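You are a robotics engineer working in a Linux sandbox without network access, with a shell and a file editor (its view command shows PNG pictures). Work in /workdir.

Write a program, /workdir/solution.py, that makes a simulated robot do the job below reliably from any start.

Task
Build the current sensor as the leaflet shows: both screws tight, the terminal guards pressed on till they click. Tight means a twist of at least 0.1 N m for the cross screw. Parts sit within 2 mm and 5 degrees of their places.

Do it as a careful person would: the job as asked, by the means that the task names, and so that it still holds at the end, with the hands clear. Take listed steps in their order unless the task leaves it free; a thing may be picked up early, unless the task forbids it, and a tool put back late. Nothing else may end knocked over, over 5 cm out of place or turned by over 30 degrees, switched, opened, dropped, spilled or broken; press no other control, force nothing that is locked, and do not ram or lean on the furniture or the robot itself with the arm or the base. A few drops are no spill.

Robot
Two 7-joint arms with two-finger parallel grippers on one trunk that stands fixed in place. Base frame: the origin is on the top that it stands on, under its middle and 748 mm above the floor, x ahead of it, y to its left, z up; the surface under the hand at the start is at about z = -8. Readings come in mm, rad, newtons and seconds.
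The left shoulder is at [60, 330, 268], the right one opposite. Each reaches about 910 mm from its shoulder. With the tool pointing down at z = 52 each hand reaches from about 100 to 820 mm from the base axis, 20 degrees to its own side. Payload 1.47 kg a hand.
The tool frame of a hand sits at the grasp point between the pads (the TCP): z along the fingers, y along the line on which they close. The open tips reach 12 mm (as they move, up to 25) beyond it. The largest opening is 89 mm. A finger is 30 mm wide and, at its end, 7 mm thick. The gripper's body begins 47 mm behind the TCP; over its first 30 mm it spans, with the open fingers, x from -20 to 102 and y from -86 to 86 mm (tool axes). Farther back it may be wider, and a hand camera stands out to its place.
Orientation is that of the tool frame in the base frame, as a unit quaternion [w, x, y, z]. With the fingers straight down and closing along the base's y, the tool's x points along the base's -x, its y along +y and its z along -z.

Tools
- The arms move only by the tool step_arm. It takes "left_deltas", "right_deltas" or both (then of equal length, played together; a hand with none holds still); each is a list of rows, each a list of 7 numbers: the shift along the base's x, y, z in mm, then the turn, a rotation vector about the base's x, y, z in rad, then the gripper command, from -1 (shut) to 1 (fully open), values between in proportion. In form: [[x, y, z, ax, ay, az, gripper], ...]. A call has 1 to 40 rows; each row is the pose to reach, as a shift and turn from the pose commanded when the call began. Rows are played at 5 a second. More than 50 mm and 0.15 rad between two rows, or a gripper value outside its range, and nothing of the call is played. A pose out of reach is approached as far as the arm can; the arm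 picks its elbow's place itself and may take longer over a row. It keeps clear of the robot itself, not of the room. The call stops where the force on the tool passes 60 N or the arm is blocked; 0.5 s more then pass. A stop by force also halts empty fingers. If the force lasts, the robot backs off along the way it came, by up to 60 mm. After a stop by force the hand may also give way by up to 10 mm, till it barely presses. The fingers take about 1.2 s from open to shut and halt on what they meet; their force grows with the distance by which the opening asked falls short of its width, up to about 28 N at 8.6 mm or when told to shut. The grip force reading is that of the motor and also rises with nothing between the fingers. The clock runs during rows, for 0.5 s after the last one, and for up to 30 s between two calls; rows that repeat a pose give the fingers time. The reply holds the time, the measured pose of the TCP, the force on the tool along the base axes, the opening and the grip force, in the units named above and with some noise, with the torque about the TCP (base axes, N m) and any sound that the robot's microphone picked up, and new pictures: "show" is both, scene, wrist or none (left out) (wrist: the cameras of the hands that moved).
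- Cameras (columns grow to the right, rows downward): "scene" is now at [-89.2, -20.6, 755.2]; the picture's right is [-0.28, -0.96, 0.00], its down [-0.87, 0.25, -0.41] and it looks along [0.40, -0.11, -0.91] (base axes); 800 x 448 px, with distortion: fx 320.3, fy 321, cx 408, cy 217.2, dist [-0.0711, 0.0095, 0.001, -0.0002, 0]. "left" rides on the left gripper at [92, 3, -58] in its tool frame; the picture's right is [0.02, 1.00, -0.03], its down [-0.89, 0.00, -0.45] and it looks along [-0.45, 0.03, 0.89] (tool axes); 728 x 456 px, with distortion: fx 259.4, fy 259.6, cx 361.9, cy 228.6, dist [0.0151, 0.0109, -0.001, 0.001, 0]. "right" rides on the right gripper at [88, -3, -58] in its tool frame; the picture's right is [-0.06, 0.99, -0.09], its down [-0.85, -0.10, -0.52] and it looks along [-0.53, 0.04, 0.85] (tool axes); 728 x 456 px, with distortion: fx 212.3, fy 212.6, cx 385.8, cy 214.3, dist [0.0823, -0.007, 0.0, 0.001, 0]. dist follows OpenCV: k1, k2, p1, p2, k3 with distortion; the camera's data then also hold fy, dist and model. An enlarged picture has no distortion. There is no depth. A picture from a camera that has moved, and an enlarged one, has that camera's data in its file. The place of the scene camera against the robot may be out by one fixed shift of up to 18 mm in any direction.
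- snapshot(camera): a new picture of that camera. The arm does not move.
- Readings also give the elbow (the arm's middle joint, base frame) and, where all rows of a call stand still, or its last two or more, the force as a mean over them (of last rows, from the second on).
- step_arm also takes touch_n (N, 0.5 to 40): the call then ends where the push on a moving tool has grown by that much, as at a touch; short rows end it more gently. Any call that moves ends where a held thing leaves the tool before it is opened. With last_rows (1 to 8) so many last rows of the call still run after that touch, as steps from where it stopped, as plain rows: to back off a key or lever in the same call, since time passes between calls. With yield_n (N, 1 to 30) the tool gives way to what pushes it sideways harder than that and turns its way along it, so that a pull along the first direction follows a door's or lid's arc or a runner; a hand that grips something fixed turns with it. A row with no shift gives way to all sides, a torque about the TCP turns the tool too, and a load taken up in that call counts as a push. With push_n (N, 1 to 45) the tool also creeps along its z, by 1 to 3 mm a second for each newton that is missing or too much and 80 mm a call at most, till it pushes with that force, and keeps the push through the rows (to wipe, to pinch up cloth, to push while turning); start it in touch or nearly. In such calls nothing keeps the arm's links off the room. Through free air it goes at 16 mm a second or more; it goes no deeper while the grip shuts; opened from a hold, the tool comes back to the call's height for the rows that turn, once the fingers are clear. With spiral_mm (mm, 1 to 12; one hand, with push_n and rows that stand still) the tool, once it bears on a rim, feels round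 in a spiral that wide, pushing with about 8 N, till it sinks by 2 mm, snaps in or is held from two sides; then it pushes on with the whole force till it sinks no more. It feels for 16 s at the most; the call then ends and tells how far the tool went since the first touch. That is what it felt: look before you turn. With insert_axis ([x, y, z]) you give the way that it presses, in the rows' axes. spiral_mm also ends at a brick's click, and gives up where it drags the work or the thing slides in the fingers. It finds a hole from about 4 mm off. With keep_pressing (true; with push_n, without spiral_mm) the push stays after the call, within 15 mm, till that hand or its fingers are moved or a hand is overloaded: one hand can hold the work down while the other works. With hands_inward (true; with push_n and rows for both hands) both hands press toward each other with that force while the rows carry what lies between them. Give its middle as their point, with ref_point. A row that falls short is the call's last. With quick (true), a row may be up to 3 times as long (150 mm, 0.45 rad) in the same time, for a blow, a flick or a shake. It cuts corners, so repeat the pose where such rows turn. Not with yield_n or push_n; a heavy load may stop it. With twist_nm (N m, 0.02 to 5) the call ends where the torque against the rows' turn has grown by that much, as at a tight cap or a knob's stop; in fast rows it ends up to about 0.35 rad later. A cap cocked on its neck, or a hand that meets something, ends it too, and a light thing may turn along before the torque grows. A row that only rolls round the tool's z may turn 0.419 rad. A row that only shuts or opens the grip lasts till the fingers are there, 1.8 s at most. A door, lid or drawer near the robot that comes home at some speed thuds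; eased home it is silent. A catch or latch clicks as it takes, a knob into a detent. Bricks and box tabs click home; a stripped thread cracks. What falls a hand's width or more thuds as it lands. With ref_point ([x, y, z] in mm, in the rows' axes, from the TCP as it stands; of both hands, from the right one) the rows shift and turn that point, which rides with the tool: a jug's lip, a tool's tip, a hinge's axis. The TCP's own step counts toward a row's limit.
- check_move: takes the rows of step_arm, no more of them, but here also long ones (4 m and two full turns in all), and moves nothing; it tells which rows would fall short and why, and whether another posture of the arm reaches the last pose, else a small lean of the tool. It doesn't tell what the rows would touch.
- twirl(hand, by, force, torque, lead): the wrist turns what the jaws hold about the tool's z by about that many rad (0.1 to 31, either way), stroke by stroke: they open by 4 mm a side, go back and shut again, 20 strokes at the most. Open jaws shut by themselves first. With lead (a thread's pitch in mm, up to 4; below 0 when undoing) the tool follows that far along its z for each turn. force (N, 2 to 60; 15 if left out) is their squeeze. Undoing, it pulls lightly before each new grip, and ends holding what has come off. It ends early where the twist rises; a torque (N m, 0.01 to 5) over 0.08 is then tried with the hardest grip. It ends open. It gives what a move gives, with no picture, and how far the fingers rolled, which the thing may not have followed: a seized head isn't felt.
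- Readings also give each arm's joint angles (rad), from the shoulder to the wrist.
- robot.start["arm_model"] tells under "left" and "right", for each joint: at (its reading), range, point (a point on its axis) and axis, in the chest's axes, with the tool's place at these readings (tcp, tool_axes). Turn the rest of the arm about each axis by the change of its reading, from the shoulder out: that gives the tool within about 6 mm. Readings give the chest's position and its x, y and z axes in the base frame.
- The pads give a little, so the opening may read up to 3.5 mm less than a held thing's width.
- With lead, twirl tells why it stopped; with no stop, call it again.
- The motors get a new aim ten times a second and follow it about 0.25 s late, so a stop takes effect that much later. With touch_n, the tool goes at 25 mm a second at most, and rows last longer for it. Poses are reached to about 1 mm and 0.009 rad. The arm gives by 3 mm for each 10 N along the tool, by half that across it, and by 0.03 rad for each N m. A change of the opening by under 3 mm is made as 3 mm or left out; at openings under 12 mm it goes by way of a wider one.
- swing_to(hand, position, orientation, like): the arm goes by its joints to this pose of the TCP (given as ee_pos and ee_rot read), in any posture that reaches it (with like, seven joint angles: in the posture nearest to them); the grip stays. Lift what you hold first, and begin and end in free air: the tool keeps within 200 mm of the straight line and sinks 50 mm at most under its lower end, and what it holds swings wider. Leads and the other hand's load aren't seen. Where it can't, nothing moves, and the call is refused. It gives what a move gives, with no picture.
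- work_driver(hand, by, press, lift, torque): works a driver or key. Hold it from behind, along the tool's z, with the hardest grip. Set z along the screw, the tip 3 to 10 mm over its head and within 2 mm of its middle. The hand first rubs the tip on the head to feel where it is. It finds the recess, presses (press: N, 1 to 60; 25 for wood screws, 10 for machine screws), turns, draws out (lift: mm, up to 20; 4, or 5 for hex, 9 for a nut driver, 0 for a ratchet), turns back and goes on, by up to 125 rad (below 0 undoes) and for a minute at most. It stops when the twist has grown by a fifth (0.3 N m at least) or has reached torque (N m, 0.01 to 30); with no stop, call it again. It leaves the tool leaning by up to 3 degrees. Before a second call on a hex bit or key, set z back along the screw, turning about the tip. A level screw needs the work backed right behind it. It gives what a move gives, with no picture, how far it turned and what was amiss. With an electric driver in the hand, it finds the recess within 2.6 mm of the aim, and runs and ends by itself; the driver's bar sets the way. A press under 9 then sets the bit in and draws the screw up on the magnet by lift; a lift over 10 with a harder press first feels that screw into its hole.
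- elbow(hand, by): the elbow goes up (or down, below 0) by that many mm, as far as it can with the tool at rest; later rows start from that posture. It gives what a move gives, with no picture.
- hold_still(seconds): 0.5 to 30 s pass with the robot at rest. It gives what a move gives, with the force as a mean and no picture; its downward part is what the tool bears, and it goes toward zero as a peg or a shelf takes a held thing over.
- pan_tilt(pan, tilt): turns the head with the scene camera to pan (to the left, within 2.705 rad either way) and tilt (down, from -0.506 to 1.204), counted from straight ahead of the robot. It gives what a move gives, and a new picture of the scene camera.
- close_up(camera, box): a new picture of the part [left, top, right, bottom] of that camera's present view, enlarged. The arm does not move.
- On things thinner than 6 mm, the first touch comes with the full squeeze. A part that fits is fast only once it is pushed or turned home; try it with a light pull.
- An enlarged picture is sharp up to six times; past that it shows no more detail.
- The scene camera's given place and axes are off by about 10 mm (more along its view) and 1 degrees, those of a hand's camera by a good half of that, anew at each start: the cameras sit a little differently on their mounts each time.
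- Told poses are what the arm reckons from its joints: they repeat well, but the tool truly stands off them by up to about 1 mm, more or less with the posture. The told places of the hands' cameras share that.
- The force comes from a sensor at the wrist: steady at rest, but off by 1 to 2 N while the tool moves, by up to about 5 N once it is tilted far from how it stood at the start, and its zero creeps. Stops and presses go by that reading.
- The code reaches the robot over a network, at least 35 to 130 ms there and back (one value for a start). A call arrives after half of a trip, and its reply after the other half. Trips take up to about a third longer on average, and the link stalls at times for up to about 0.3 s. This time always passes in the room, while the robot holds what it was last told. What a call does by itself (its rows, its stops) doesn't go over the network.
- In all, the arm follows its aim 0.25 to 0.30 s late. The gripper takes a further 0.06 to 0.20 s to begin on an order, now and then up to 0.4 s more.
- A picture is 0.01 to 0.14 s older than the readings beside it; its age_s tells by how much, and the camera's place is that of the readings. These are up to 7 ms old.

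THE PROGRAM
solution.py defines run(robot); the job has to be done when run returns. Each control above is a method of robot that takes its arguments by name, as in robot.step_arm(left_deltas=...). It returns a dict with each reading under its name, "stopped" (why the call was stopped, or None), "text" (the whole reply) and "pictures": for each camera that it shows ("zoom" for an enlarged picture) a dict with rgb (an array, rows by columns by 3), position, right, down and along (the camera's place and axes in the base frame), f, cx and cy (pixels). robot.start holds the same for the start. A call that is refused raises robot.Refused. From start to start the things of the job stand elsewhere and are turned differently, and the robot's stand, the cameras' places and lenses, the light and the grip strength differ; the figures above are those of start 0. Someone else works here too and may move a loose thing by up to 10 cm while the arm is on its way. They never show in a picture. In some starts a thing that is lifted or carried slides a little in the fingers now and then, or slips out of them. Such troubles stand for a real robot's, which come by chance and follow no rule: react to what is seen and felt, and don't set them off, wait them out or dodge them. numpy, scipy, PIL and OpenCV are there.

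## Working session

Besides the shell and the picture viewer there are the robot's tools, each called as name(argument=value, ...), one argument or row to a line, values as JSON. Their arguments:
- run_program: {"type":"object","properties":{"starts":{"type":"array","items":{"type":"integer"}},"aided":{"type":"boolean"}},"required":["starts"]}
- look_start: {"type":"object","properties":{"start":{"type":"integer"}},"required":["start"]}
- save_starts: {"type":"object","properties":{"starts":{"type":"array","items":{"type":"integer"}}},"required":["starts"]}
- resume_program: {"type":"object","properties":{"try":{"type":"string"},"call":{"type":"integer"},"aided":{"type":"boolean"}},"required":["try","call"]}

Start 0 reads:
t: 0.0
left_ee_pos: [462.2, -11.3, 349.7]
left_ee_rot: [0.0, 0.0, 1.0, 0.0]
left_ft_force: [0.0, 0.0, 0.0]
left_moment: [0.0, 0.0, 0.0]
left_finger_gap: 88.9
left_finger_force: 0.1
left_joint angles: [0.531, 0.183, 0.199, 1.471, -0.037, 1.491, -2.414]
left_elbow: [143.9, 269.1, 546.9]
right_ee_pos: [426.8, -321.1, 247.0]
right_ee_rot: [0.0, 0.0, 1.0, -0.001]
right_ft_force: [0.0, 0.0, 0.0]
right_moment: [0.0, 0.0, 0.0]
right_finger_gap: 88.9
right_finger_force: 0.0
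right_joint angles: [1.285, -0.782, -0.991, 2.3, -0.644, 1.384, -2.545]
right_elbow: [50.0, -521.0, 495.8]
chest position: [-0.0, -0.0, 268.0]
chest axes: [[1.0, 0.0003, 0.0], [-0.0003, 1.0, 0.0], [0.0, 0.0, 1.0]]
head pan, tilt: [-0.283, 1.145]
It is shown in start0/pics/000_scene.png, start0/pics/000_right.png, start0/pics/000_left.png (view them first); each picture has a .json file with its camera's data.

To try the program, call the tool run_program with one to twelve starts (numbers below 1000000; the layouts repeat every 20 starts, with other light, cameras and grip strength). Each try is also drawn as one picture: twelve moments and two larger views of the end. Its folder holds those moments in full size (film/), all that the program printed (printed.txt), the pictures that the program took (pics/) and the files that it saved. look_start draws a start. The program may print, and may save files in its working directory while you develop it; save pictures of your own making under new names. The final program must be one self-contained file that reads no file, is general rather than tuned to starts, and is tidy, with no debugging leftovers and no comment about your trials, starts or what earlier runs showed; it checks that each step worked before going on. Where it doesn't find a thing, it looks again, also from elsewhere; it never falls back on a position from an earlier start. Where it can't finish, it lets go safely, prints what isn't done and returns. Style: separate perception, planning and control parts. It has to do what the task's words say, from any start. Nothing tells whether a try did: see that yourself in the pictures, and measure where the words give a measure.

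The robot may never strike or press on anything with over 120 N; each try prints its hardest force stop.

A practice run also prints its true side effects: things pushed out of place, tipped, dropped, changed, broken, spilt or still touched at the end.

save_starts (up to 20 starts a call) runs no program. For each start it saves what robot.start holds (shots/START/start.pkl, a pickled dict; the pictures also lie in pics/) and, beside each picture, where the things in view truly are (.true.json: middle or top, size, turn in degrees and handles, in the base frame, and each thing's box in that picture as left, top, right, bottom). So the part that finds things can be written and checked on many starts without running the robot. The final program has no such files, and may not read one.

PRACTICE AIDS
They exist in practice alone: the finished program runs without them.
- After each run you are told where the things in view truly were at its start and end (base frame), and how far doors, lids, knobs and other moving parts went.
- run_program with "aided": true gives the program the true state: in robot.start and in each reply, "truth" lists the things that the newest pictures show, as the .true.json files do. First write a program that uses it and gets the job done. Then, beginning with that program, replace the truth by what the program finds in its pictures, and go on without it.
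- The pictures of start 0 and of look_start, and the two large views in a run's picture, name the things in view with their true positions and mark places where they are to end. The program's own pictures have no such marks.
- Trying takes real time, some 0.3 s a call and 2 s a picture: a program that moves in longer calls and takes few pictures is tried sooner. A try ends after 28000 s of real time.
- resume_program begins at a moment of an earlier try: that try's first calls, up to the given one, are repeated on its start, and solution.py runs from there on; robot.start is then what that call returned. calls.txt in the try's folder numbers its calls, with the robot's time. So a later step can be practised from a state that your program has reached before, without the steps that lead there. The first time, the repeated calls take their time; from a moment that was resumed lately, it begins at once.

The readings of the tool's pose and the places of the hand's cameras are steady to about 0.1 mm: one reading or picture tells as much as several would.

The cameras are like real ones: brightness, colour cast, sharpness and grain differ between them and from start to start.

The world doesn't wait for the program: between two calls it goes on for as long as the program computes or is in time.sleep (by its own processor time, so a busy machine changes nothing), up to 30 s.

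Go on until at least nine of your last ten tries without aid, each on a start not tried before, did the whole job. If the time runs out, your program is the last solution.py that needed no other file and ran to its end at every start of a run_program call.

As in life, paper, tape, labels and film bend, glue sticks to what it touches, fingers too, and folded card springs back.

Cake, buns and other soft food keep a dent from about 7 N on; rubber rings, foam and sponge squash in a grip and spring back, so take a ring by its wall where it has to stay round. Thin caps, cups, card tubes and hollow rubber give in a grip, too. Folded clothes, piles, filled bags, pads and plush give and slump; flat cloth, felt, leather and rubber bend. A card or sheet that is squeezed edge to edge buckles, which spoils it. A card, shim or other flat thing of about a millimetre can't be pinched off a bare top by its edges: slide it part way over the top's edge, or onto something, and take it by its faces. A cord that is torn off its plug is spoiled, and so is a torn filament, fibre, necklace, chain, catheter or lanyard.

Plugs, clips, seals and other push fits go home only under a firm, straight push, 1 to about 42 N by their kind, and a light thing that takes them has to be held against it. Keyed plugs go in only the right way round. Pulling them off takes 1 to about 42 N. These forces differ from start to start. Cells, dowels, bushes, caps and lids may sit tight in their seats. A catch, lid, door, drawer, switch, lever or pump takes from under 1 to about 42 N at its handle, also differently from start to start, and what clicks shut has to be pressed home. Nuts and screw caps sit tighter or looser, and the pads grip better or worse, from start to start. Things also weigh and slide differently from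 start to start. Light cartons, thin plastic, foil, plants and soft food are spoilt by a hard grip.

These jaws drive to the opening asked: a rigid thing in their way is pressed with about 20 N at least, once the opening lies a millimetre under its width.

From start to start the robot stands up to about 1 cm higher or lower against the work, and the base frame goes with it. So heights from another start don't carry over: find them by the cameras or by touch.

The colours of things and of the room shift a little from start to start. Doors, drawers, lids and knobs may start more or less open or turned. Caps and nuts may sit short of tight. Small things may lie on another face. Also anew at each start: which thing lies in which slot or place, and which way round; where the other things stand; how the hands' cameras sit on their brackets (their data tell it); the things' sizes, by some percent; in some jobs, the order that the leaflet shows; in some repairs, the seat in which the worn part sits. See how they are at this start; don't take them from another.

```bash
cd /workdir; ls -laR . | head -50; cat start0/pics/*.json; nproc; free -g; python3 -c "import cv2, numpy, scipy; print(cv2.__version__, numpy.__version__, scipy.__version__)"
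```

```text
.:
total 16
drwxr-xr-x  4 agent agent 4096 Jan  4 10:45 .
drwxr-xr-x 22 root  root  4096 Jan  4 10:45 ..
drwxr-xr-x  2 agent agent 4096 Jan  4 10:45 pics
drwxr-xr-x  3 agent agent 4096 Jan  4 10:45 start0

./pics:
total 8
drwxr-xr-x 2 agent agent 4096 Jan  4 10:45 .
drwxr-xr-x 4 agent agent 4096 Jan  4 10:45 ..

./start0:
total 12
drwxr-xr-x 3 agent agent 4096 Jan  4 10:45 .
drwxr-xr-x 4 agent agent 4096 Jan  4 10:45 ..
drwxr-xr-x 2 agent agent 4096 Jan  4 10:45 pics

./start0/pics:
total 1472
drwxr-xr-x 2 agent agent   4096 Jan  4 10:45 .
drwxr-xr-x 3 agent agent   4096 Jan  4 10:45 ..
-rw-r--r-- 1 agent agent    269 Jan  1  1970 000_left.json
-rw-r--r-- 1 agent agent 506342 Jan  1  1970 000_left.png
-rw-r--r-- 1 agent agent    269 Jan  1  1970 000_right.json
-rw-r--r-- 1 agent agent 488011 Jan  1  1970 000_right.png
-rw-r--r-- 1 agent agent    274 Jan  1  1970 000_scene.json
-rw-r--r-- 1 agent agent 486126 Jan  1  1970 000_scene.png
{"position": [369.6, -8.2, 407.6], "right": [-0.0176, 0.9995, 0.0251], "down": [0.8943, 0.0045, 0.4473], "along": [0.4471, 0.0302, -0.894], "f": 259.4, "cx": 361.9, "cy": 228.6, "fy": 259.6, "dist": [0.0151, 0.0109, -0.001, 0.001, 0], "model": "radial", "age_s": 0.065}{"position": [338.2, -323.9, 304.3], "right": [0.0607, 0.9943, 0.0881], "down": [0.8481, -0.0979, 0.5207], "along": [0.5263, 0.0431, -0.8492], "f": 212.3, "cx": 385.8, "cy": 214.3, "fy": 212.6, "dist": [0.0823, -0.007, 0.0, 0.001, 0], "model": "radial", "age_s": 0.097}{"position": [-89.2, -20.6, 755.2], "right": [-0.2782, -0.9605, 0.0], "down": [-0.8747, 0.2534, -0.4131], "along": [0.3968, -0.1149, -0.9107], "f": 320.3, "cx": 408.0, "cy": 217.2, "fy": 321.0, "dist": [-0.0711, 0.0095, 0.001, -0.0002, 0], "model": "radial", "age_s": 0.085}2
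               total        used        free      shared  buff/cache   available
Mem:               3           0           3           0           0           3
Swap:              0           0           0
4.12.0 2.3.5 1.16.1
```

View /workdir/start0/pics/000_scene.png

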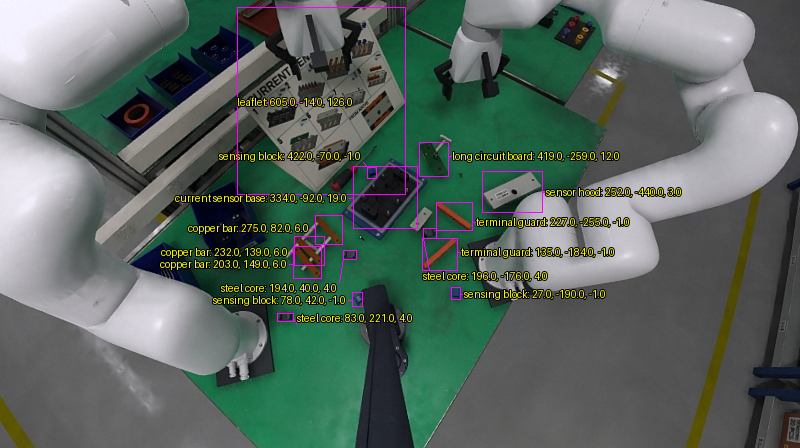

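View /workdir/start0/pics/000_right.png

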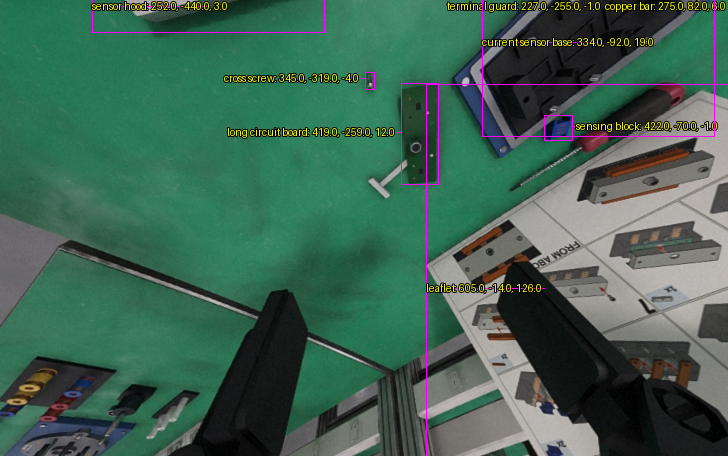

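View /workdir/start0/pics/000_left.png

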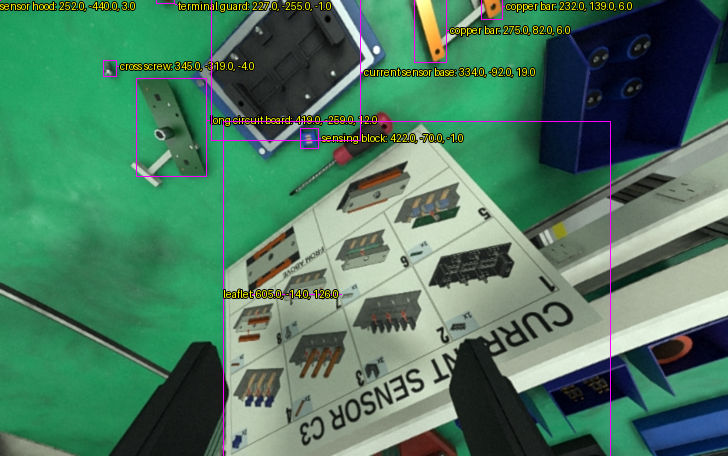

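save_starts(
  starts=[0,1,2,3,4,5,6,7,8,9,10,11,12,13,14,15,16,17,18,19],
)

```text
shots/0: start.pkl, pics/000_scene.true.json, pics/000_right.true.json, pics/000_left.true.json
shots/1: start.pkl, pics/000_scene.true.json, pics/000_right.true.json, pics/000_left.true.json
shots/2: start.pkl, pics/000_scene.true.json, pics/000_right.true.json, pics/000_left.true.json
shots/3: start.pkl, pics/000_scene.true.json, pics/000_right.true.json, pics/000_left.true.json
shots/4: start.pkl, pics/000_scene.true.json, pics/000_right.true.json, pics/000_left.true.json
shots/5: start.pkl, pics/000_scene.true.json, pics/000_right.true.json, pics/000_left.true.json
shots/6: start.pkl, pics/000_scene.true.json, pics/000_right.true.json, pics/000_left.true.json
shots/7: start.pkl, pics/000_scene.true.json, pics/000_right.true.json, pics/000_left.true.json
shots/8: start.pkl, pics/000_scene.true.json, pics/000_right.true.json, pics/000_left.true.json
shots/9: start.pkl, pics/000_scene.true.json, pics/000_right.true.json, pics/000_left.true.json
shots/10: start.pkl, pics/000_scene.true.json, pics/000_right.true.json, pics/000_left.true.json
shots/11: start.pkl, pics/000_scene.true.json, pics/000_right.true.json, pics/000_left.true.json
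shots/12: start.pkl, pics/000_scene.true.json, pics/000_right.true.json, pics/000_left.true.json
shots/13: start.pkl, pics/000_scene.true.json, pics/000_right.true.json, pics/000_left.true.json
shots/14: start.pkl, pics/000_scene.true.json, pics/000_right.true.json, pics/000_left.true.json
shots/15: start.pkl, pics/000_scene.true.json, pics/000_right.true.json, pics/000_left.true.json
shots/16: start.pkl, pics/000_scene.true.json, pics/000_right.true.json, pics/000_left.true.json
shots/17: start.pkl, pics/000_scene.true.json, pics/000_right.true.json, pics/000_left.true.json
shots/18: start.pkl, pics/000_scene.true.json, pics/000_right.true.json, pics/000_left.true.json
shots/19: start.pkl, pics/000_scene.true.json, pics/000_right.true.json, pics/000_left.true.json
```

```bash
cd /workdir; ls -R shots/0; cat shots/0/pics/000_scene.true.json; echo; cat shots/0/pics/000_right.true.json; echo; python3 -c "
import pickle
d=pickle.load(open('shots/0/start.pkl','rb'))
for k,v in d.items():
    if k!='pictures': print(k,':',v)
for k,v in d['pictures'].items():
    print(k,{a:(b if a!='rgb' else (b.shape,b.dtype)) for a,b in v.items()})
"; pip list 2>/dev/null; which gcc g++ cc clang; lscpu | head -30
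```

```text
shots/0:
pics
start.pkl

shots/0/pics:
000_left.json
000_left.png
000_left.true.json
000_right.json
000_right.png
000_right.true.json
000_scene.json
000_scene.png
000_scene.true.json
{"time_s": 0.0, "things": [{"name": "steel core", "centre": [196.0, -176.0, 4.0], "size": [29.0, 15.0, 23.0], "yaw": 89.0, "tilt": 0, "foot_top_z": [-8.0, 15.0], "box": [423, 228, 436, 238]}, {"name": "copper bar", "centre": [203.0, 149.0, 6.0], "size": [15.0, 102.0, 4.0], "yaw": -62.0, "tilt": 0, "foot_top_z": [4.0, 8.0], "box": [293, 246, 321, 278]}, {"name": "sensing block", "centre": [27.0, -190.0, -1.0], "size": [25.0, 21.0, 14.0], "yaw": 158.0, "tilt": 0, "foot_top_z": [-8.0, 6.0], "box": [451, 287, 460, 299]}, {"name": "steel core", "centre": [83.0, 221.0, 4.0], "size": [29.0, 15.0, 23.0], "yaw": -103.0, "tilt": 0, "foot_top_z": [-8.0, 15.0], "box": [277, 313, 293, 321]}, {"name": "copper bar", "centre": [232.0, 139.0, 6.0], "size": [15.0, 102.0, 4.0], "yaw": -59.0, "tilt": 0, "foot_top_z": [4.0, 8.0], "box": [294, 236, 324, 265]}, {"name": "sensing block", "centre": [422.0, -70.0, -1.0], "size": [25.0, 21.0, 14.0], "yaw": 7.0, "tilt": 0, "foot_top_z": [-8.0, 6.0], "box": [367, 167, 376, 178]}, {"name": "steel core", "centre": [194.0, 40.0, 4.0], "size": [29.0, 15.0, 23.0], "yaw": -109.0, "tilt": 0, "foot_top_z": [-8.0, 15.0], "box": [343, 250, 356, 259]}, {"name": "copper bar", "centre": [275.0, 82.0, 6.0], "size": [15.0, 102.0, 4.0], "yaw": -62.0, "tilt": 0, "foot_top_z": [4.0, 8.0], "box": [315, 215, 342, 244]}, {"name": "sensing block", "centre": [78.0, 42.0, -1.0], "size": [25.0, 21.0, 14.0], "yaw": 22.0, "tilt": 0, "foot_top_z": [-8.0, 6.0], "box": [352, 292, 362, 306]}, {"name": "long circuit board", "centre": [419.0, -259.0, 12.0], "size": [127.0, 42.0, 20.0], "yaw":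 5.0, "tilt": 10, "foot_top_z": [-7.0, 31.0], "box": [419, 142, 448, 176]}, {"name": "sensor hood", "centre": [252.0, -440.0, 3.0], "size": [164.0, 54.0, 22.0], "yaw": -79.0, "tilt": 0, "foot_top_z": [-8.0, 14.0], "box": [482, 171, 542, 212]}, {"name": "cross screw", "centre": [345.0, -319.0, -4.0], "size": [10.0, 10.0, 15.0], "yaw": 178.0, "tilt": 75, "foot_top_z": [-11.0, 3.0]}, {"name": "terminal guard", "centre": [227.0, -255.0, -1.0], "size": [111.0, 13.0, 13.0], "yaw": 35.0, "tilt": 0, "foot_top_z": [-8.0, 6.0], "box": [436, 202, 472, 230]}, {"name": "terminal guard", "centre": [135.0, -184.0, -1.0], "size": [111.0, 13.0, 13.0], "yaw": -64.0, "tilt": 0, "foot_top_z": [-8.0, 6.0], "box": [422, 238, 457, 270]}, {"name": "leaflet", "centre": [605.0, -14.0, 126.0], "size": [424.0, 195.0, 268.0], "yaw": -52.0, "tilt": 0, "foot_top_z": [-8.0, 260.0], "box": [237, 7, 405, 194]}, {"name": "current sensor base", "centre": [334.0, -92.0, 19.0], "size": [165.0, 100.0, 34.0], "yaw": -52.0, "tilt": 0, "foot_top_z": [2.0, 36.0], "box": [353, 166, 417, 228]}]}
{"time_s": 0.0, "things": [{"name": "steel core", "centre": [196.0, -176.0, 4.0], "size": [29.0, 15.0, 23.0], "yaw": 89.0, "tilt": 0, "foot_top_z": [-8.0, 15.0]}, {"name": "copper bar", "centre": [203.0, 149.0, 6.0], "size": [15.0, 102.0, 4.0], "yaw": -62.0, "tilt": 0, "foot_top_z": [4.0, 8.0]}, {"name": "sensing block", "centre": [27.0, -190.0, -1.0], "size": [25.0, 21.0, 14.0], "yaw": 158.0, "tilt": 0, "foot_top_z": [-8.0, 6.0]}, {"name": "steel core", "centre": [83.0, 221.0, 4.0], "size": [29.0, 15.0, 23.0], "yaw": -103.0, "tilt": 0, "foot_top_z": [-8.0, 15.0]}, {"name": "copper bar", "centre": [232.0, 139.0, 6.0], "size": [15.0, 102.0, 4.0], "yaw": -59.0, "tilt": 0, "foot_top_z": [4.0, 8.0]}, {"name": "sensing block", "centre":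 [422.0, -70.0, -1.0], "size": [25.0, 21.0, 14.0], "yaw": 7.0, "tilt": 0, "foot_top_z": [-8.0, 6.0], "box": [544, 115, 572, 140]}, {"name": "steel core", "centre": [194.0, 40.0, 4.0], "size": [29.0, 15.0, 23.0], "yaw": -109.0, "tilt": 0, "foot_top_z": [-8.0, 15.0]}, {"name": "copper bar", "centre": [275.0, 82.0, 6.0], "size": [15.0, 102.0, 4.0], "yaw": -62.0, "tilt": 0, "foot_top_z": [4.0, 8.0], "box": [773, -60, 818, 2]}, {"name": "sensing block", "centre": [78.0, 42.0, -1.0], "size": [25.0, 21.0, 14.0], "yaw": 22.0, "tilt": 0, "foot_top_z": [-8.0, 6.0]}, {"name": "long circuit board", "centre": [419.0, -259.0, 12.0], "size": [127.0, 42.0, 20.0], "yaw": 5.0, "tilt": 10, "foot_top_z": [-7.0, 31.0], "box": [401, 83, 438, 184]}, {"name": "sensor hood", "centre": [252.0, -440.0, 3.0], "size": [164.0, 54.0, 22.0], "yaw": -79.0, "tilt": 0, "foot_top_z": [-8.0, 14.0], "box": [92, -47, 324, 32]}, {"name": "cross screw", "centre": [345.0, -319.0, -4.0], "size": [10.0, 10.0, 15.0], "yaw": 178.0, "tilt": 75, "foot_top_z": [-11.0, 3.0], "box": [365, 72, 374, 89]}, {"name": "terminal guard", "centre": [227.0, -255.0, -1.0], "size": [111.0, 13.0, 13.0], "yaw": 35.0, "tilt": 0, "foot_top_z": [-8.0, 6.0], "box": [447, -32, 467, -17]}, {"name": "terminal guard", "centre": [135.0, -184.0, -1.0], "size": [111.0, 13.0, 13.0], "yaw": -64.0, "tilt": 0, "foot_top_z": [-8.0, 6.0]}, {"name": "leaflet", "centre": [605.0, -14.0, 126.0], "size": [424.0, 195.0, 268.0], "yaw": -52.0, "tilt": 0, "foot_top_z": [-8.0, 260.0], "box": [426, 84, 827, 489]}, {"name": "current sensor base", "centre": [334.0, -92.0, 19.0], "size": [165.0, 100.0, 34.0], "yaw": -52.0, "tilt": 0, "foot_top_z": [2.0, 36.0], "box": [482, -51, 714, 136]}]}
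stopped : None
text : t: 0.0
left_ee_pos: [462.2, -11.3, 349.7]
left_ee_rot: [0.0, 0.0, 1.0, 0.0]
left_ft_force: [0.0, 0.0, 0.0]
left_moment: [0.0, 0.0, 0.0]
left_finger_gap: 88.9
left_finger_force: 0.1
left_joint angles: [0.531, 0.183, 0.199, 1.471, -0.037, 1.491, -2.414]
left_elbow: [143.9, 269.1, 546.9]
right_ee_pos: [426.8, -321.1, 247.0]
right_ee_rot: [0.0, 0.0, 1.0, -0.001]
right_ft_force: [0.0, 0.0, 0.0]
right_moment: [0.0, 0.0, 0.0]
right_finger_gap: 88.9
right_finger_force: 0.0
right_joint angles: [1.285, -0.782, -0.991, 2.3, -0.644, 1.384, -2.545]
right_elbow: [50.0, -521.0, 495.8]
chest position: [-0.0, -0.0, 268.0]
chest axes: [[1.0, 0.0003, 0.0], [-0.0003, 1.0, 0.0], [0.0, 0.0, 1.0]]
head pan, tilt: [-0.283, 1.145]
t : 0.0
left_ee_pos : [462.2, -11.3, 349.7]
left_ee_rot : [0.0, 0.0, 1.0, 0.0]
left_ft_force : [0.0, 0.0, 0.0]
left_moment : [0.0, 0.0, 0.0]
left_finger_gap : 88.9
left_finger_force : 0.1
left_joint angles : [0.531, 0.183, 0.199, 1.471, -0.037, 1.491, -2.414]
left_elbow : [143.9, 269.1, 546.9]
right_ee_pos : [426.8, -321.1, 247.0]
right_ee_rot : [0.0, 0.0, 1.0, -0.001]
right_ft_force : [0.0, 0.0, 0.0]
right_moment : [0.0, 0.0, 0.0]
right_finger_gap : 88.9
right_finger_force : 0.0
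right_joint angles : [1.285, -0.782, -0.991, 2.3, -0.644, 1.384, -2.545]
right_elbow : [50.0, -521.0, 495.8]
chest position : [-0.0, -0.0, 268.0]
chest axes : [[1.0, 0.0003, 0.0], [-0.0003, 1.0, 0.0], [0.0, 0.0, 1.0]]
head pan, tilt : [-0.283, 1.145]
arm_model : {'left': {'at': [0.53041, 0.18291, 0.19844, 1.47149, -0.03595, 1.49051, -2.41362], 'range': [[-3.05433, 3.05433], [-2.02458, 2.05949], [-3.05433, 3.05433], [-0.05236, 3.15905], [-3.05433, 3.05433], [-1.65806, 3.10669], [-3.05433, 3.05433]], 'point': [[60.0, 330.0, 0.0], [60.0, 330.0, 0.0], [106.0, 303.0, 288.2], [144.4, 268.5, 278.8], [405.6, 39.1, 328.6], [405.6, 39.1, 328.6], [462.3, -11.5, 231.7]], 'axis': [[0.0, 0.0, -1.0], [0.506, 0.8626, 0.0], [-0.1568, 0.092, -0.9833], [0.6633, 0.7475, -0.0359], [-0.7437, 0.6637, 0.0799], [0.6659, 0.7461, -0.0001], [-0.0002, 0.0003, 1.0]], 'slides': [False, False, False, False, False, False, False], 'tcp': [462.3, -11.5, 81.9], 'tool_axes': [[-1.0, 0.0006, -0.0002], [0.0006, 1.0, -0.0003], [0.0002, -0.0003, -1.0]]}, 'right': {'at': [1.28439, -0.78121, -0.99065, 2.29947, -0.64368, 1.38474, -2.54417], 'range': [[-3.05433, 3.05433], [-2.02458, 2.05949], [-3.05433, 3.05433], [-0.05236, 3.15905], [-3.05433, 3.05433], [-1.65806, 3.10669], [-3.05433, 3.05433]], 'point': [[60.0, -330.0, 0.0], [60.0, -330.0, 0.0], [1.7, -527.9, 208.1], [49.6, -520.7, 228.3], [363.7, -363.6, 226.0], [363.7, -363.6, 226.0], [426.6, -321.0, 129.0]], 'axis': [[0.0, 0.0, 1.0], [-0.9593, 0.2825, 0.0], [-0.1989, -0.6755, 0.7101], [-0.3581, 0.7245, 0.5889], [0.813, 0.5521, -0.1849], [-0.562, 0.8271, -0.0012], [0.0007, -0.0009, -1.0]], 'slides': [False, False, False, False, False, False, False], 'tcp': [426.7, -321.1, -20.8], 'tool_axes': [[-1.0, 0.0007, -0.0007], [0.0007, 1.0, -0.0009], [0.0007, -0.0009, -1.0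]]}}
scene {'position': array([-89.2, -20.6, 755.2]), 'right': array([-0.2782, -0.9605,  0.    ]), 'down': array([-0.8747,  0.2534, -0.4131]), 'along': array([ 0.3968, -0.1149, -0.9107]), 'f': 320.3, 'cx': 408.0, 'cy': 217.2, 'fy': 321.0, 'dist': array([-0.0711,  0.0095,  0.001 , -0.0002,  0.    ]), 'model': 'radial', 'age_s': 0.085, 'rgb': ((448, 800, 3), dtype('uint8'))}
right {'position': array([ 338.2, -323.9,  304.3]), 'right': array([0.0607, 0.9943, 0.0881]), 'down': array([ 0.8481, -0.0979,  0.5207]), 'along': array([ 0.5263,  0.0431, -0.8492]), 'f': 212.3, 'cx': 385.8, 'cy': 214.3, 'fy': 212.6, 'dist': array([ 0.0823, -0.007 ,  0.    ,  0.001 ,  0.    ]), 'model': 'radial', 'age_s': 0.097, 'rgb': ((456, 728, 3), dtype('uint8'))}
left {'position': array([369.6,  -8.2, 407.6]), 'right': array([-0.0176,  0.9995,  0.0251]), 'down': array([0.8943, 0.0045, 0.4473]), 'along': array([ 0.4471,  0.0302, -0.894 ]), 'f': 259.4, 'cx': 361.9, 'cy': 228.6, 'fy': 259.6, 'dist': array([ 0.0151,  0.0109, -0.001 ,  0.001 ,  0.    ]), 'model': 'radial', 'age_s': 0.065, 'rgb': ((456, 728, 3), dtype('uint8'))}which: no gcc in (/usr/local/sbin:/usr/local/bin:/usr/sbin:/usr/bin:/sbin:/bin)
which: no g++ in (/usr/local/sbin:/usr/local/bin:/usr/sbin:/usr/bin:/sbin:/bin)
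which: no cc in (/usr/local/sbin:/usr/local/bin:/usr/sbin:/usr/bin:/sbin:/bin)
which: no clang in (/usr/local/sbin:/usr/local/bin:/usr/sbin:/usr/bin:/sbin:/bin)
bash: lscpu: command not found
```

View /workdir/pics/m0.png

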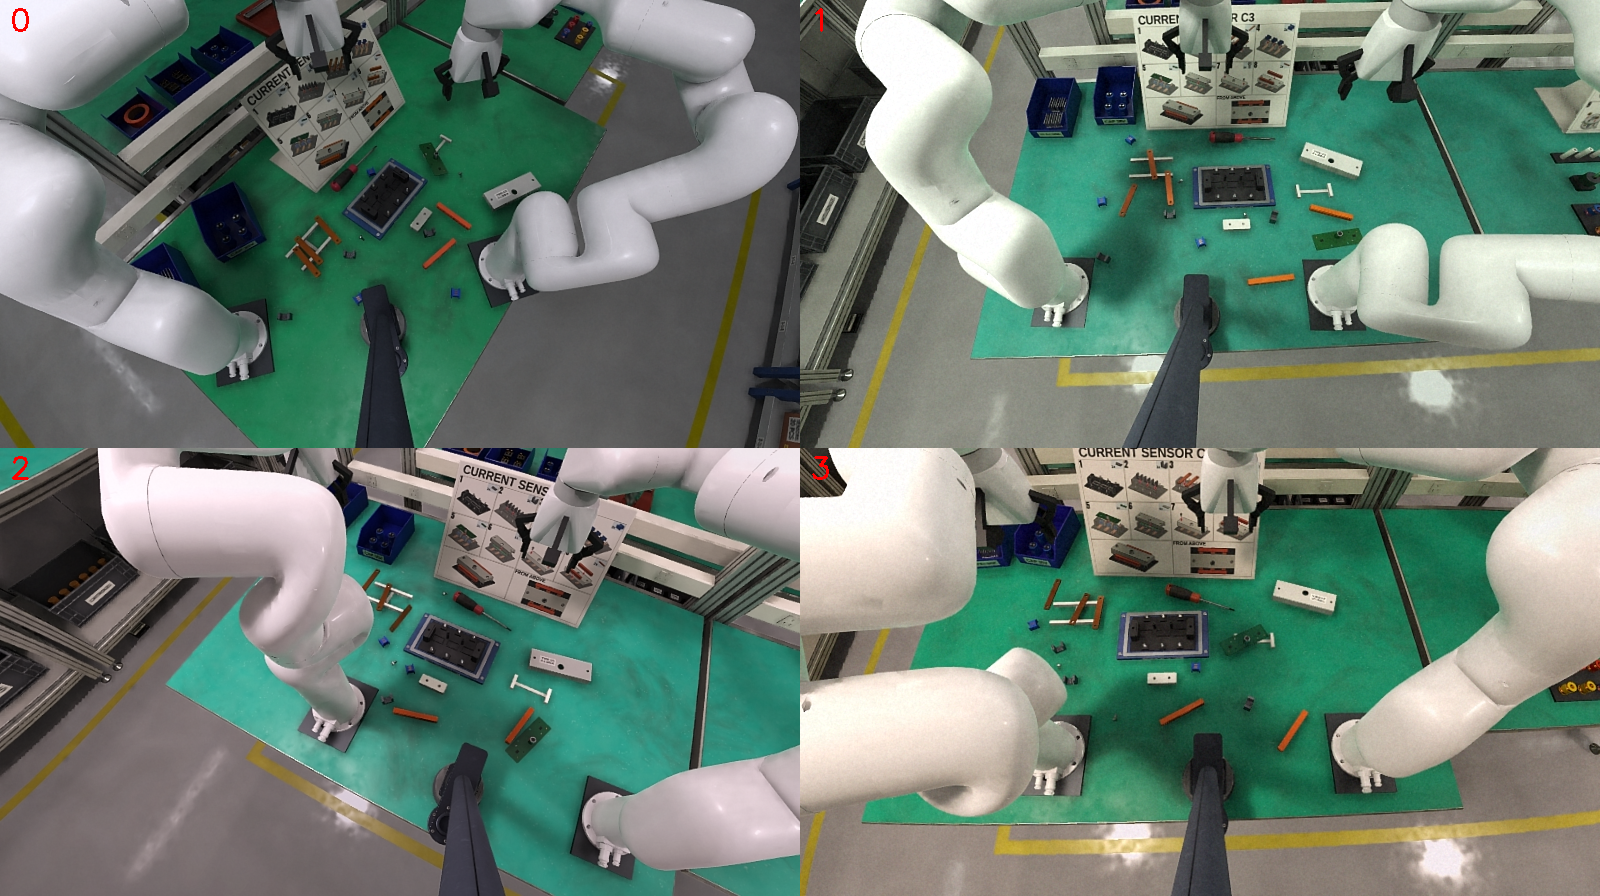

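View /workdir/pics/m1.png

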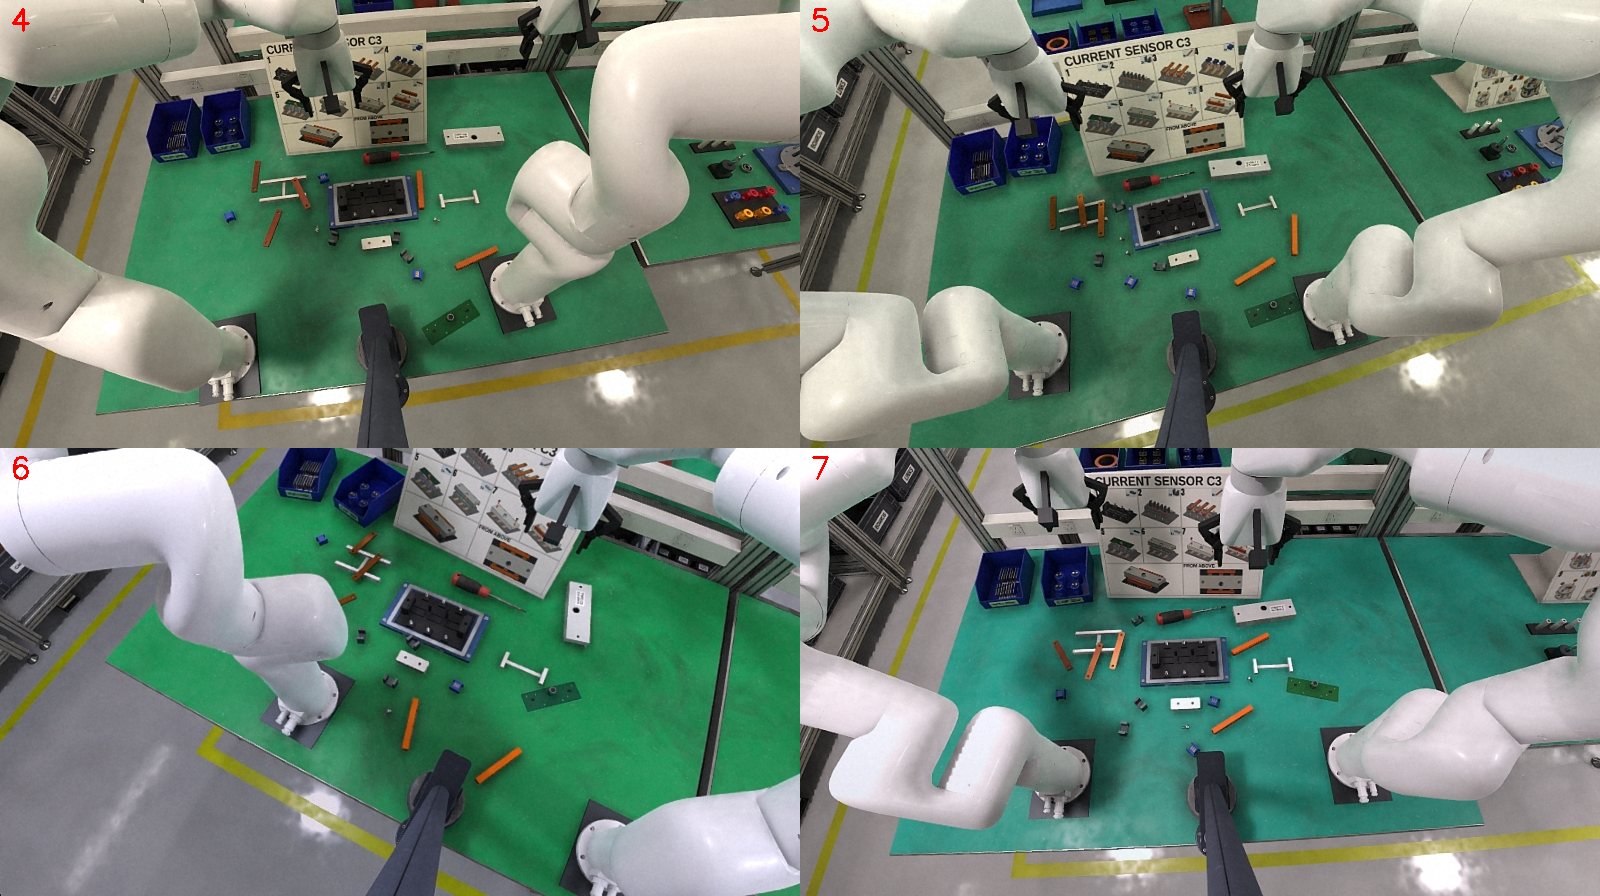

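View /workdir/pics/m2.png

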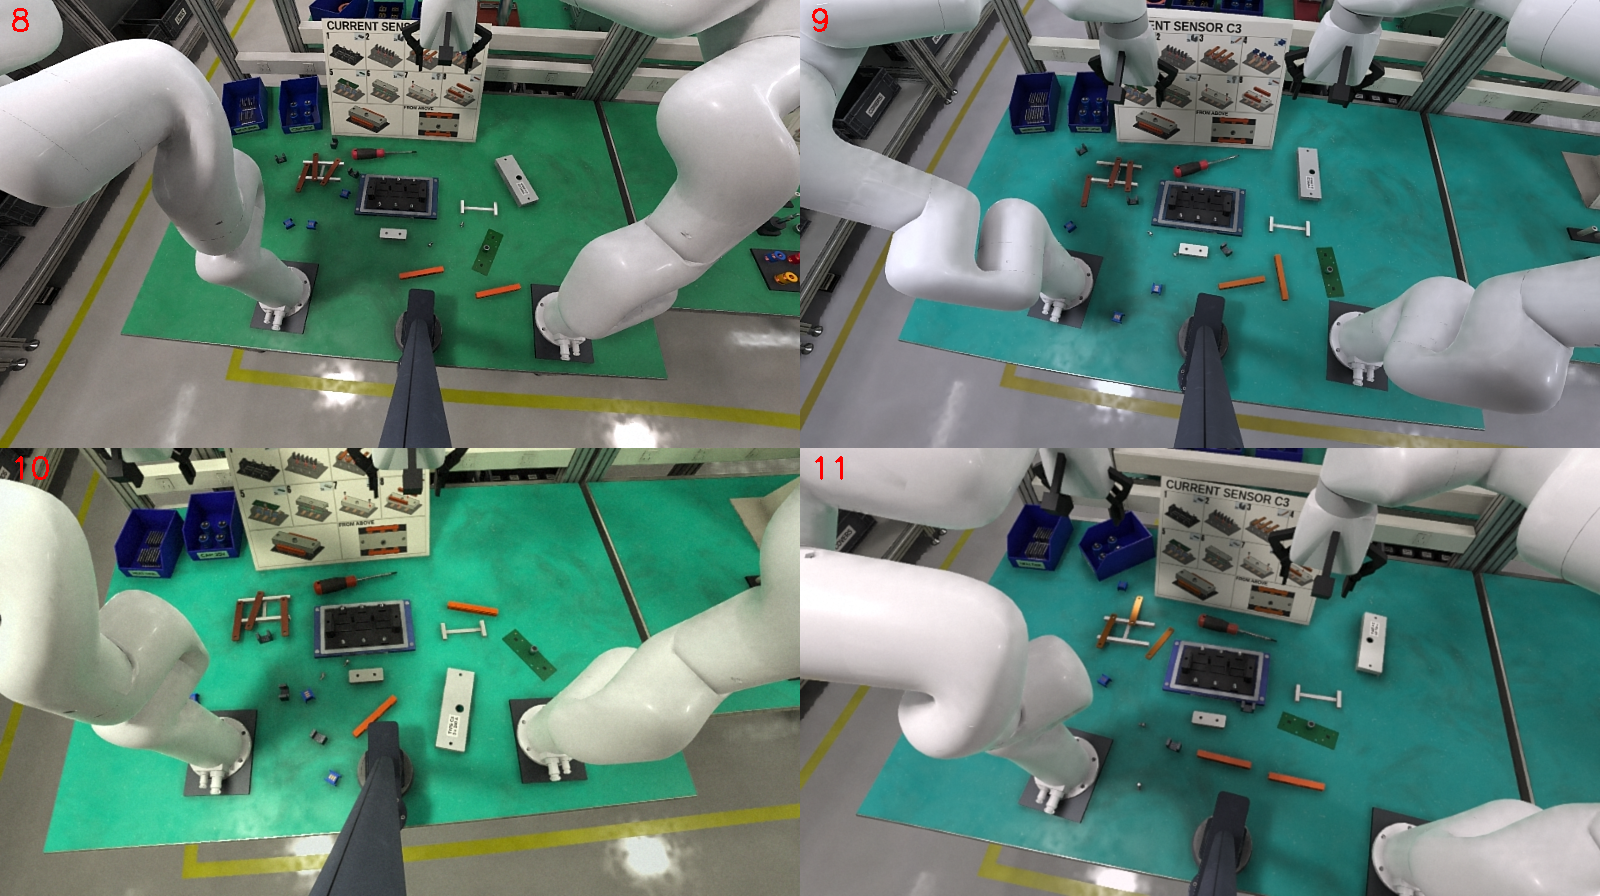

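View /workdir/pics/m3.png

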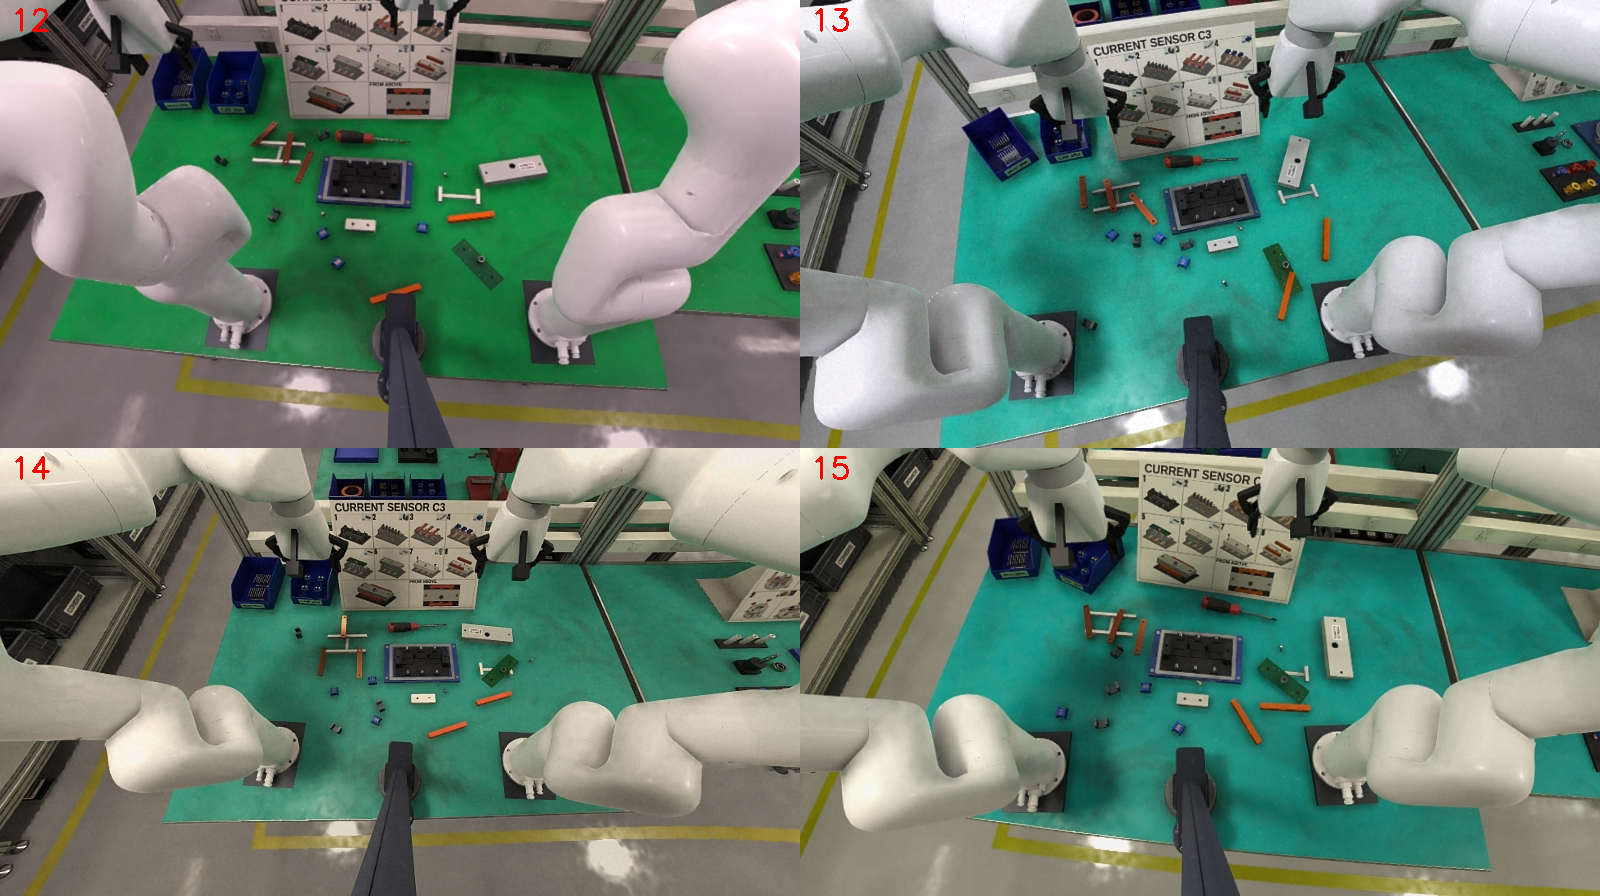

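View /workdir/pics/m4.png

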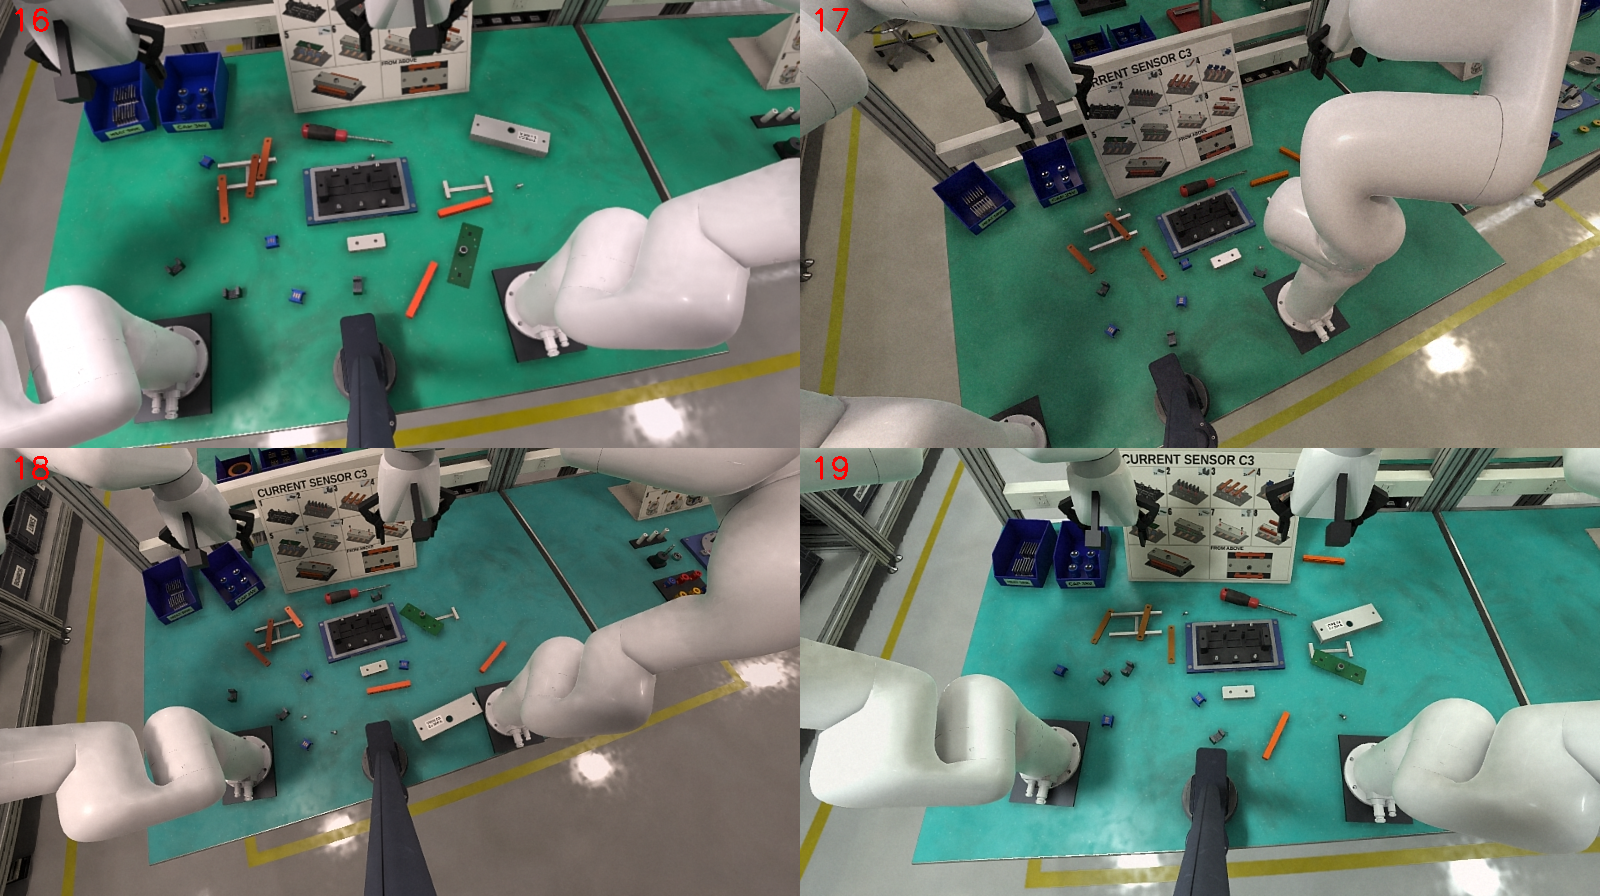

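```bash
cd /workdir; cat > solution.py <<'EOF'
import numpy as np, cv2, pickle, os, time
def run(robot):
    s=robot.start
    print(os.getcwd(), [m for m in dir(robot) if not m.startswith('_')])
    print(s.get('truth'))
    for i,box in enumerate([[325,45,490,168],[330,62,410,102],[405,62,485,102],[330,98,410,132],[405,98,485,132],[338,128,410,165],[405,128,480,165],[375,188,470,240],[380,168,455,190]]):
        t=time.time()
        r=robot.close_up(camera='scene',box=box)
        p=r['pictures']['zoom']
        print({k:(v if k!='rgb' else v.shape) for k,v in p.items()}, time.time()-t)
        if i==0: print(r.keys(), r['text'])
        cv2.imwrite(f'z{i}.png',p['rgb'][:,:,::-1])
EOF
```

```text
(no output)
```

run_program(
  starts=[14],
  aided=true,
)

```text
start 14: the program ran to its end; ended at 1 s after 9 calls; force stops 0; side effects: none; picture: runs/002_start14/film.png
truly, at the start (base frame, mm): steel core middle [196.0, 63.0, 10.0], turned -153.0 degrees; copper bar middle [337.0, 253.0, 1.0], turned -89.0 degrees; sensing block middle [275.0, 93.0, 6.0], turned 100.0 degrees; steel core middle [431.0, 345.0, 10.0], turned -160.0 degrees; copper bar middle [464.0, 203.0, 8.0], turned -83.0 degrees; sensing block middle [155.0, 71.0, 6.0], turned 67.0 degrees; steel core middle [125.0, 177.0, 10.0], turned 64.0 degrees; copper bar middle [333.0, 137.0, 8.0], turned -85.0 degrees; sensing block middle [235.0, 199.0, 6.0], turned 12.0 degrees; long circuit board middle [328.0, -287.0, 16.0], turned -45.0 degrees; sensor hood middle [457.0, -255.0, 10.0], turned -94.0 degrees; cross screw middle [369.0, -387.0, 3.0], turned 161.0 degrees; terminal guard middle [237.0, -260.0, 6.0], turned -71.0 degrees; cross screw middle [252.0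, -120.0, 3.0], turned -121.0 degrees; terminal guard middle [138.0, -124.0, 6.0], turned 111.0 degrees; current sensor base middle [345.0, -49.0, 26.0], turned -86.0 degrees
truly, at the end (base frame, mm): steel core middle [196.0, 63.0, 10.0], turned -153.0 degrees; copper bar middle [337.0, 253.0, 1.0], turned -89.0 degrees; sensing block middle [275.0, 93.0, 6.0], turned 100.0 degrees; steel core middle [431.0, 345.0, 10.0], turned -160.0 degrees; copper bar middle [464.0, 203.0, 8.0], turned -83.0 degrees; sensing block middle [155.0, 71.0, 6.0], turned 67.0 degrees; steel core middle [125.0, 177.0, 10.0], turned 64.0 degrees; copper bar middle [333.0, 137.0, 8.0], turned -85.0 degrees; sensing block middle [235.0, 199.0, 6.0], turned 12.0 degrees; long circuit board middle [328.0, -287.0, 16.0], turned -45.0 degrees; sensor hood middle [457.0, -255.0, 10.0], turned -94.0 degrees; cross screw middle [369.0, -387.0, 3.0], turned 161.0 degrees; terminal guard middle [237.0, -260.0, 6.0], turned -71.0 degrees; cross screw middle [252.0, -120.0, 3.0], turned -121.0 degrees; terminal guard middle [138.0, -124.0, 6.0], turned 111.0 degrees; current sensor base middle [345.0, -49.0, 26.0], turned -86.0 degrees
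.895 , -0.0163, -0.4457]), 'along': array([ 0.4456,  0.0081, -0.8952]), 'f': 1025.1, 'cx': 391.5, 'cy': 660.2, 'age_s': 0.04, 'rgb': (448, 800, 3)} 0.5437345504760742
dict_keys(['stopped', 'text', '3.55 times; it has an f, cx and cy of its own', 'truth', 'pictures']) 3.55 times; it has an f, cx and cy of its own
{'position': array([-82.7,   1.4, 758. ]), 'right': array([ 0.0183, -0.9998,  0.    ]), 'down': array([-0.895 , -0.0163, -0.4457]), 'along': array([ 0.4456,  0.0081, -0.8952]), 'f': 2840.6, 'cx': 751.5, 'cy': 1675.4, 'age_s': 0.027, 'rgb': (448, 800, 3)} 0.4743654727935791
{'position': array([-82.7,   1.4, 758. ]), 'right': array([ 0.0183, -0.9998,  0.    ]), 'down': array([-0.895 , -0.0163, -0.4457]), 'along': array([ 0.4456,  0.0081, -0.8952]), 'f': 2840.6, 'cx': 1.6, 'cy': 1675.4, 'age_s': 0.047, 'rgb': (448, 800, 3)} 0.4051079750061035
{'position': array([-82.7,   1.4, 758. ]), 'right': array([ 0.0182, -0.9998,  0.    ]), 'down': array([-0.895 , -0.0163, -0.4457]), 'along': array([ 0.4456,  0.0081, -0.8952]), 'f': 2852.4, 'cx': 752.1, 'cy': 1346.9, 'age_s': 0.044, 'rgb': (448, 800, 3)} 0.41320085525512695
{'position': array([-82.7,   1.4, 758. ]), 'right': array([ 0.0182, -0.9998,  0.    ]), 'down': array([-0.895 , -0.0163, -0.4457]), 'along': array([ 0.4456,  0.0081, -0.8952]), 'f': 2852.4, 'cx': 1.6, 'cy': 1347.3, 'age_s': 0.031, 'rgb': (448, 800, 3)} 0.4144430160522461
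{'position': array([-82.7,   1.4, 758. ]), 'right': array([ 0.0182, -0.9998,  0.    ]), 'down': array([-0.895 , -0.0163, -0.4457]), 'along': array([ 0.4456,  0.0081, -0.8952]), 'f': 3183.5, 'cx': 746.5, 'cy': 1123.7, 'age_s': 0.038, 'rgb': (448, 800, 3)} 0.41461896896362305
{'position': array([-82.7,   1.4, 758. ]), 'right': array([ 0.0182, -0.9998,  0.    ]), 'down': array([-0.895 , -0.0163, -0.4457]), 'along': array([ 0.4456,  0.0081, -0.8952]), 'f': 3053.7, 'cx': 1.7, 'cy': 1087.4, 'age_s': 0.049, 'rgb': (448, 800, 3)} 0.4026501178741455
{'position': array([-82.7,   1.4, 758. ]), 'right': array([ 0.0182, -0.9998,  0.    ]), 'down': array([-0.895 , -0.0163, -0.4457]), 'along': array([ 0.4456,  0.0081, -0.8952]), 'f': 2423.1, 'cx': 254.0, 'cy': 339.4, 'age_s': 0.036, 'rgb': (448, 800, 3)} 0.4549276828765869
{'position': array([-82.7,   1.4, 758. ]), 'right': array([ 0.0182, -0.9998,  0.    ]), 'down': array([-0.895 , -0.0163, -0.4457]), 'along': array([ 0.4456,  0.0081, -0.8952]), 'f': 3067.2, 'cx': 268.3, 'cy': 742.1, 'age_s': 0.043, 'rgb': (448, 800, 3)} 0.4419426918029785
```

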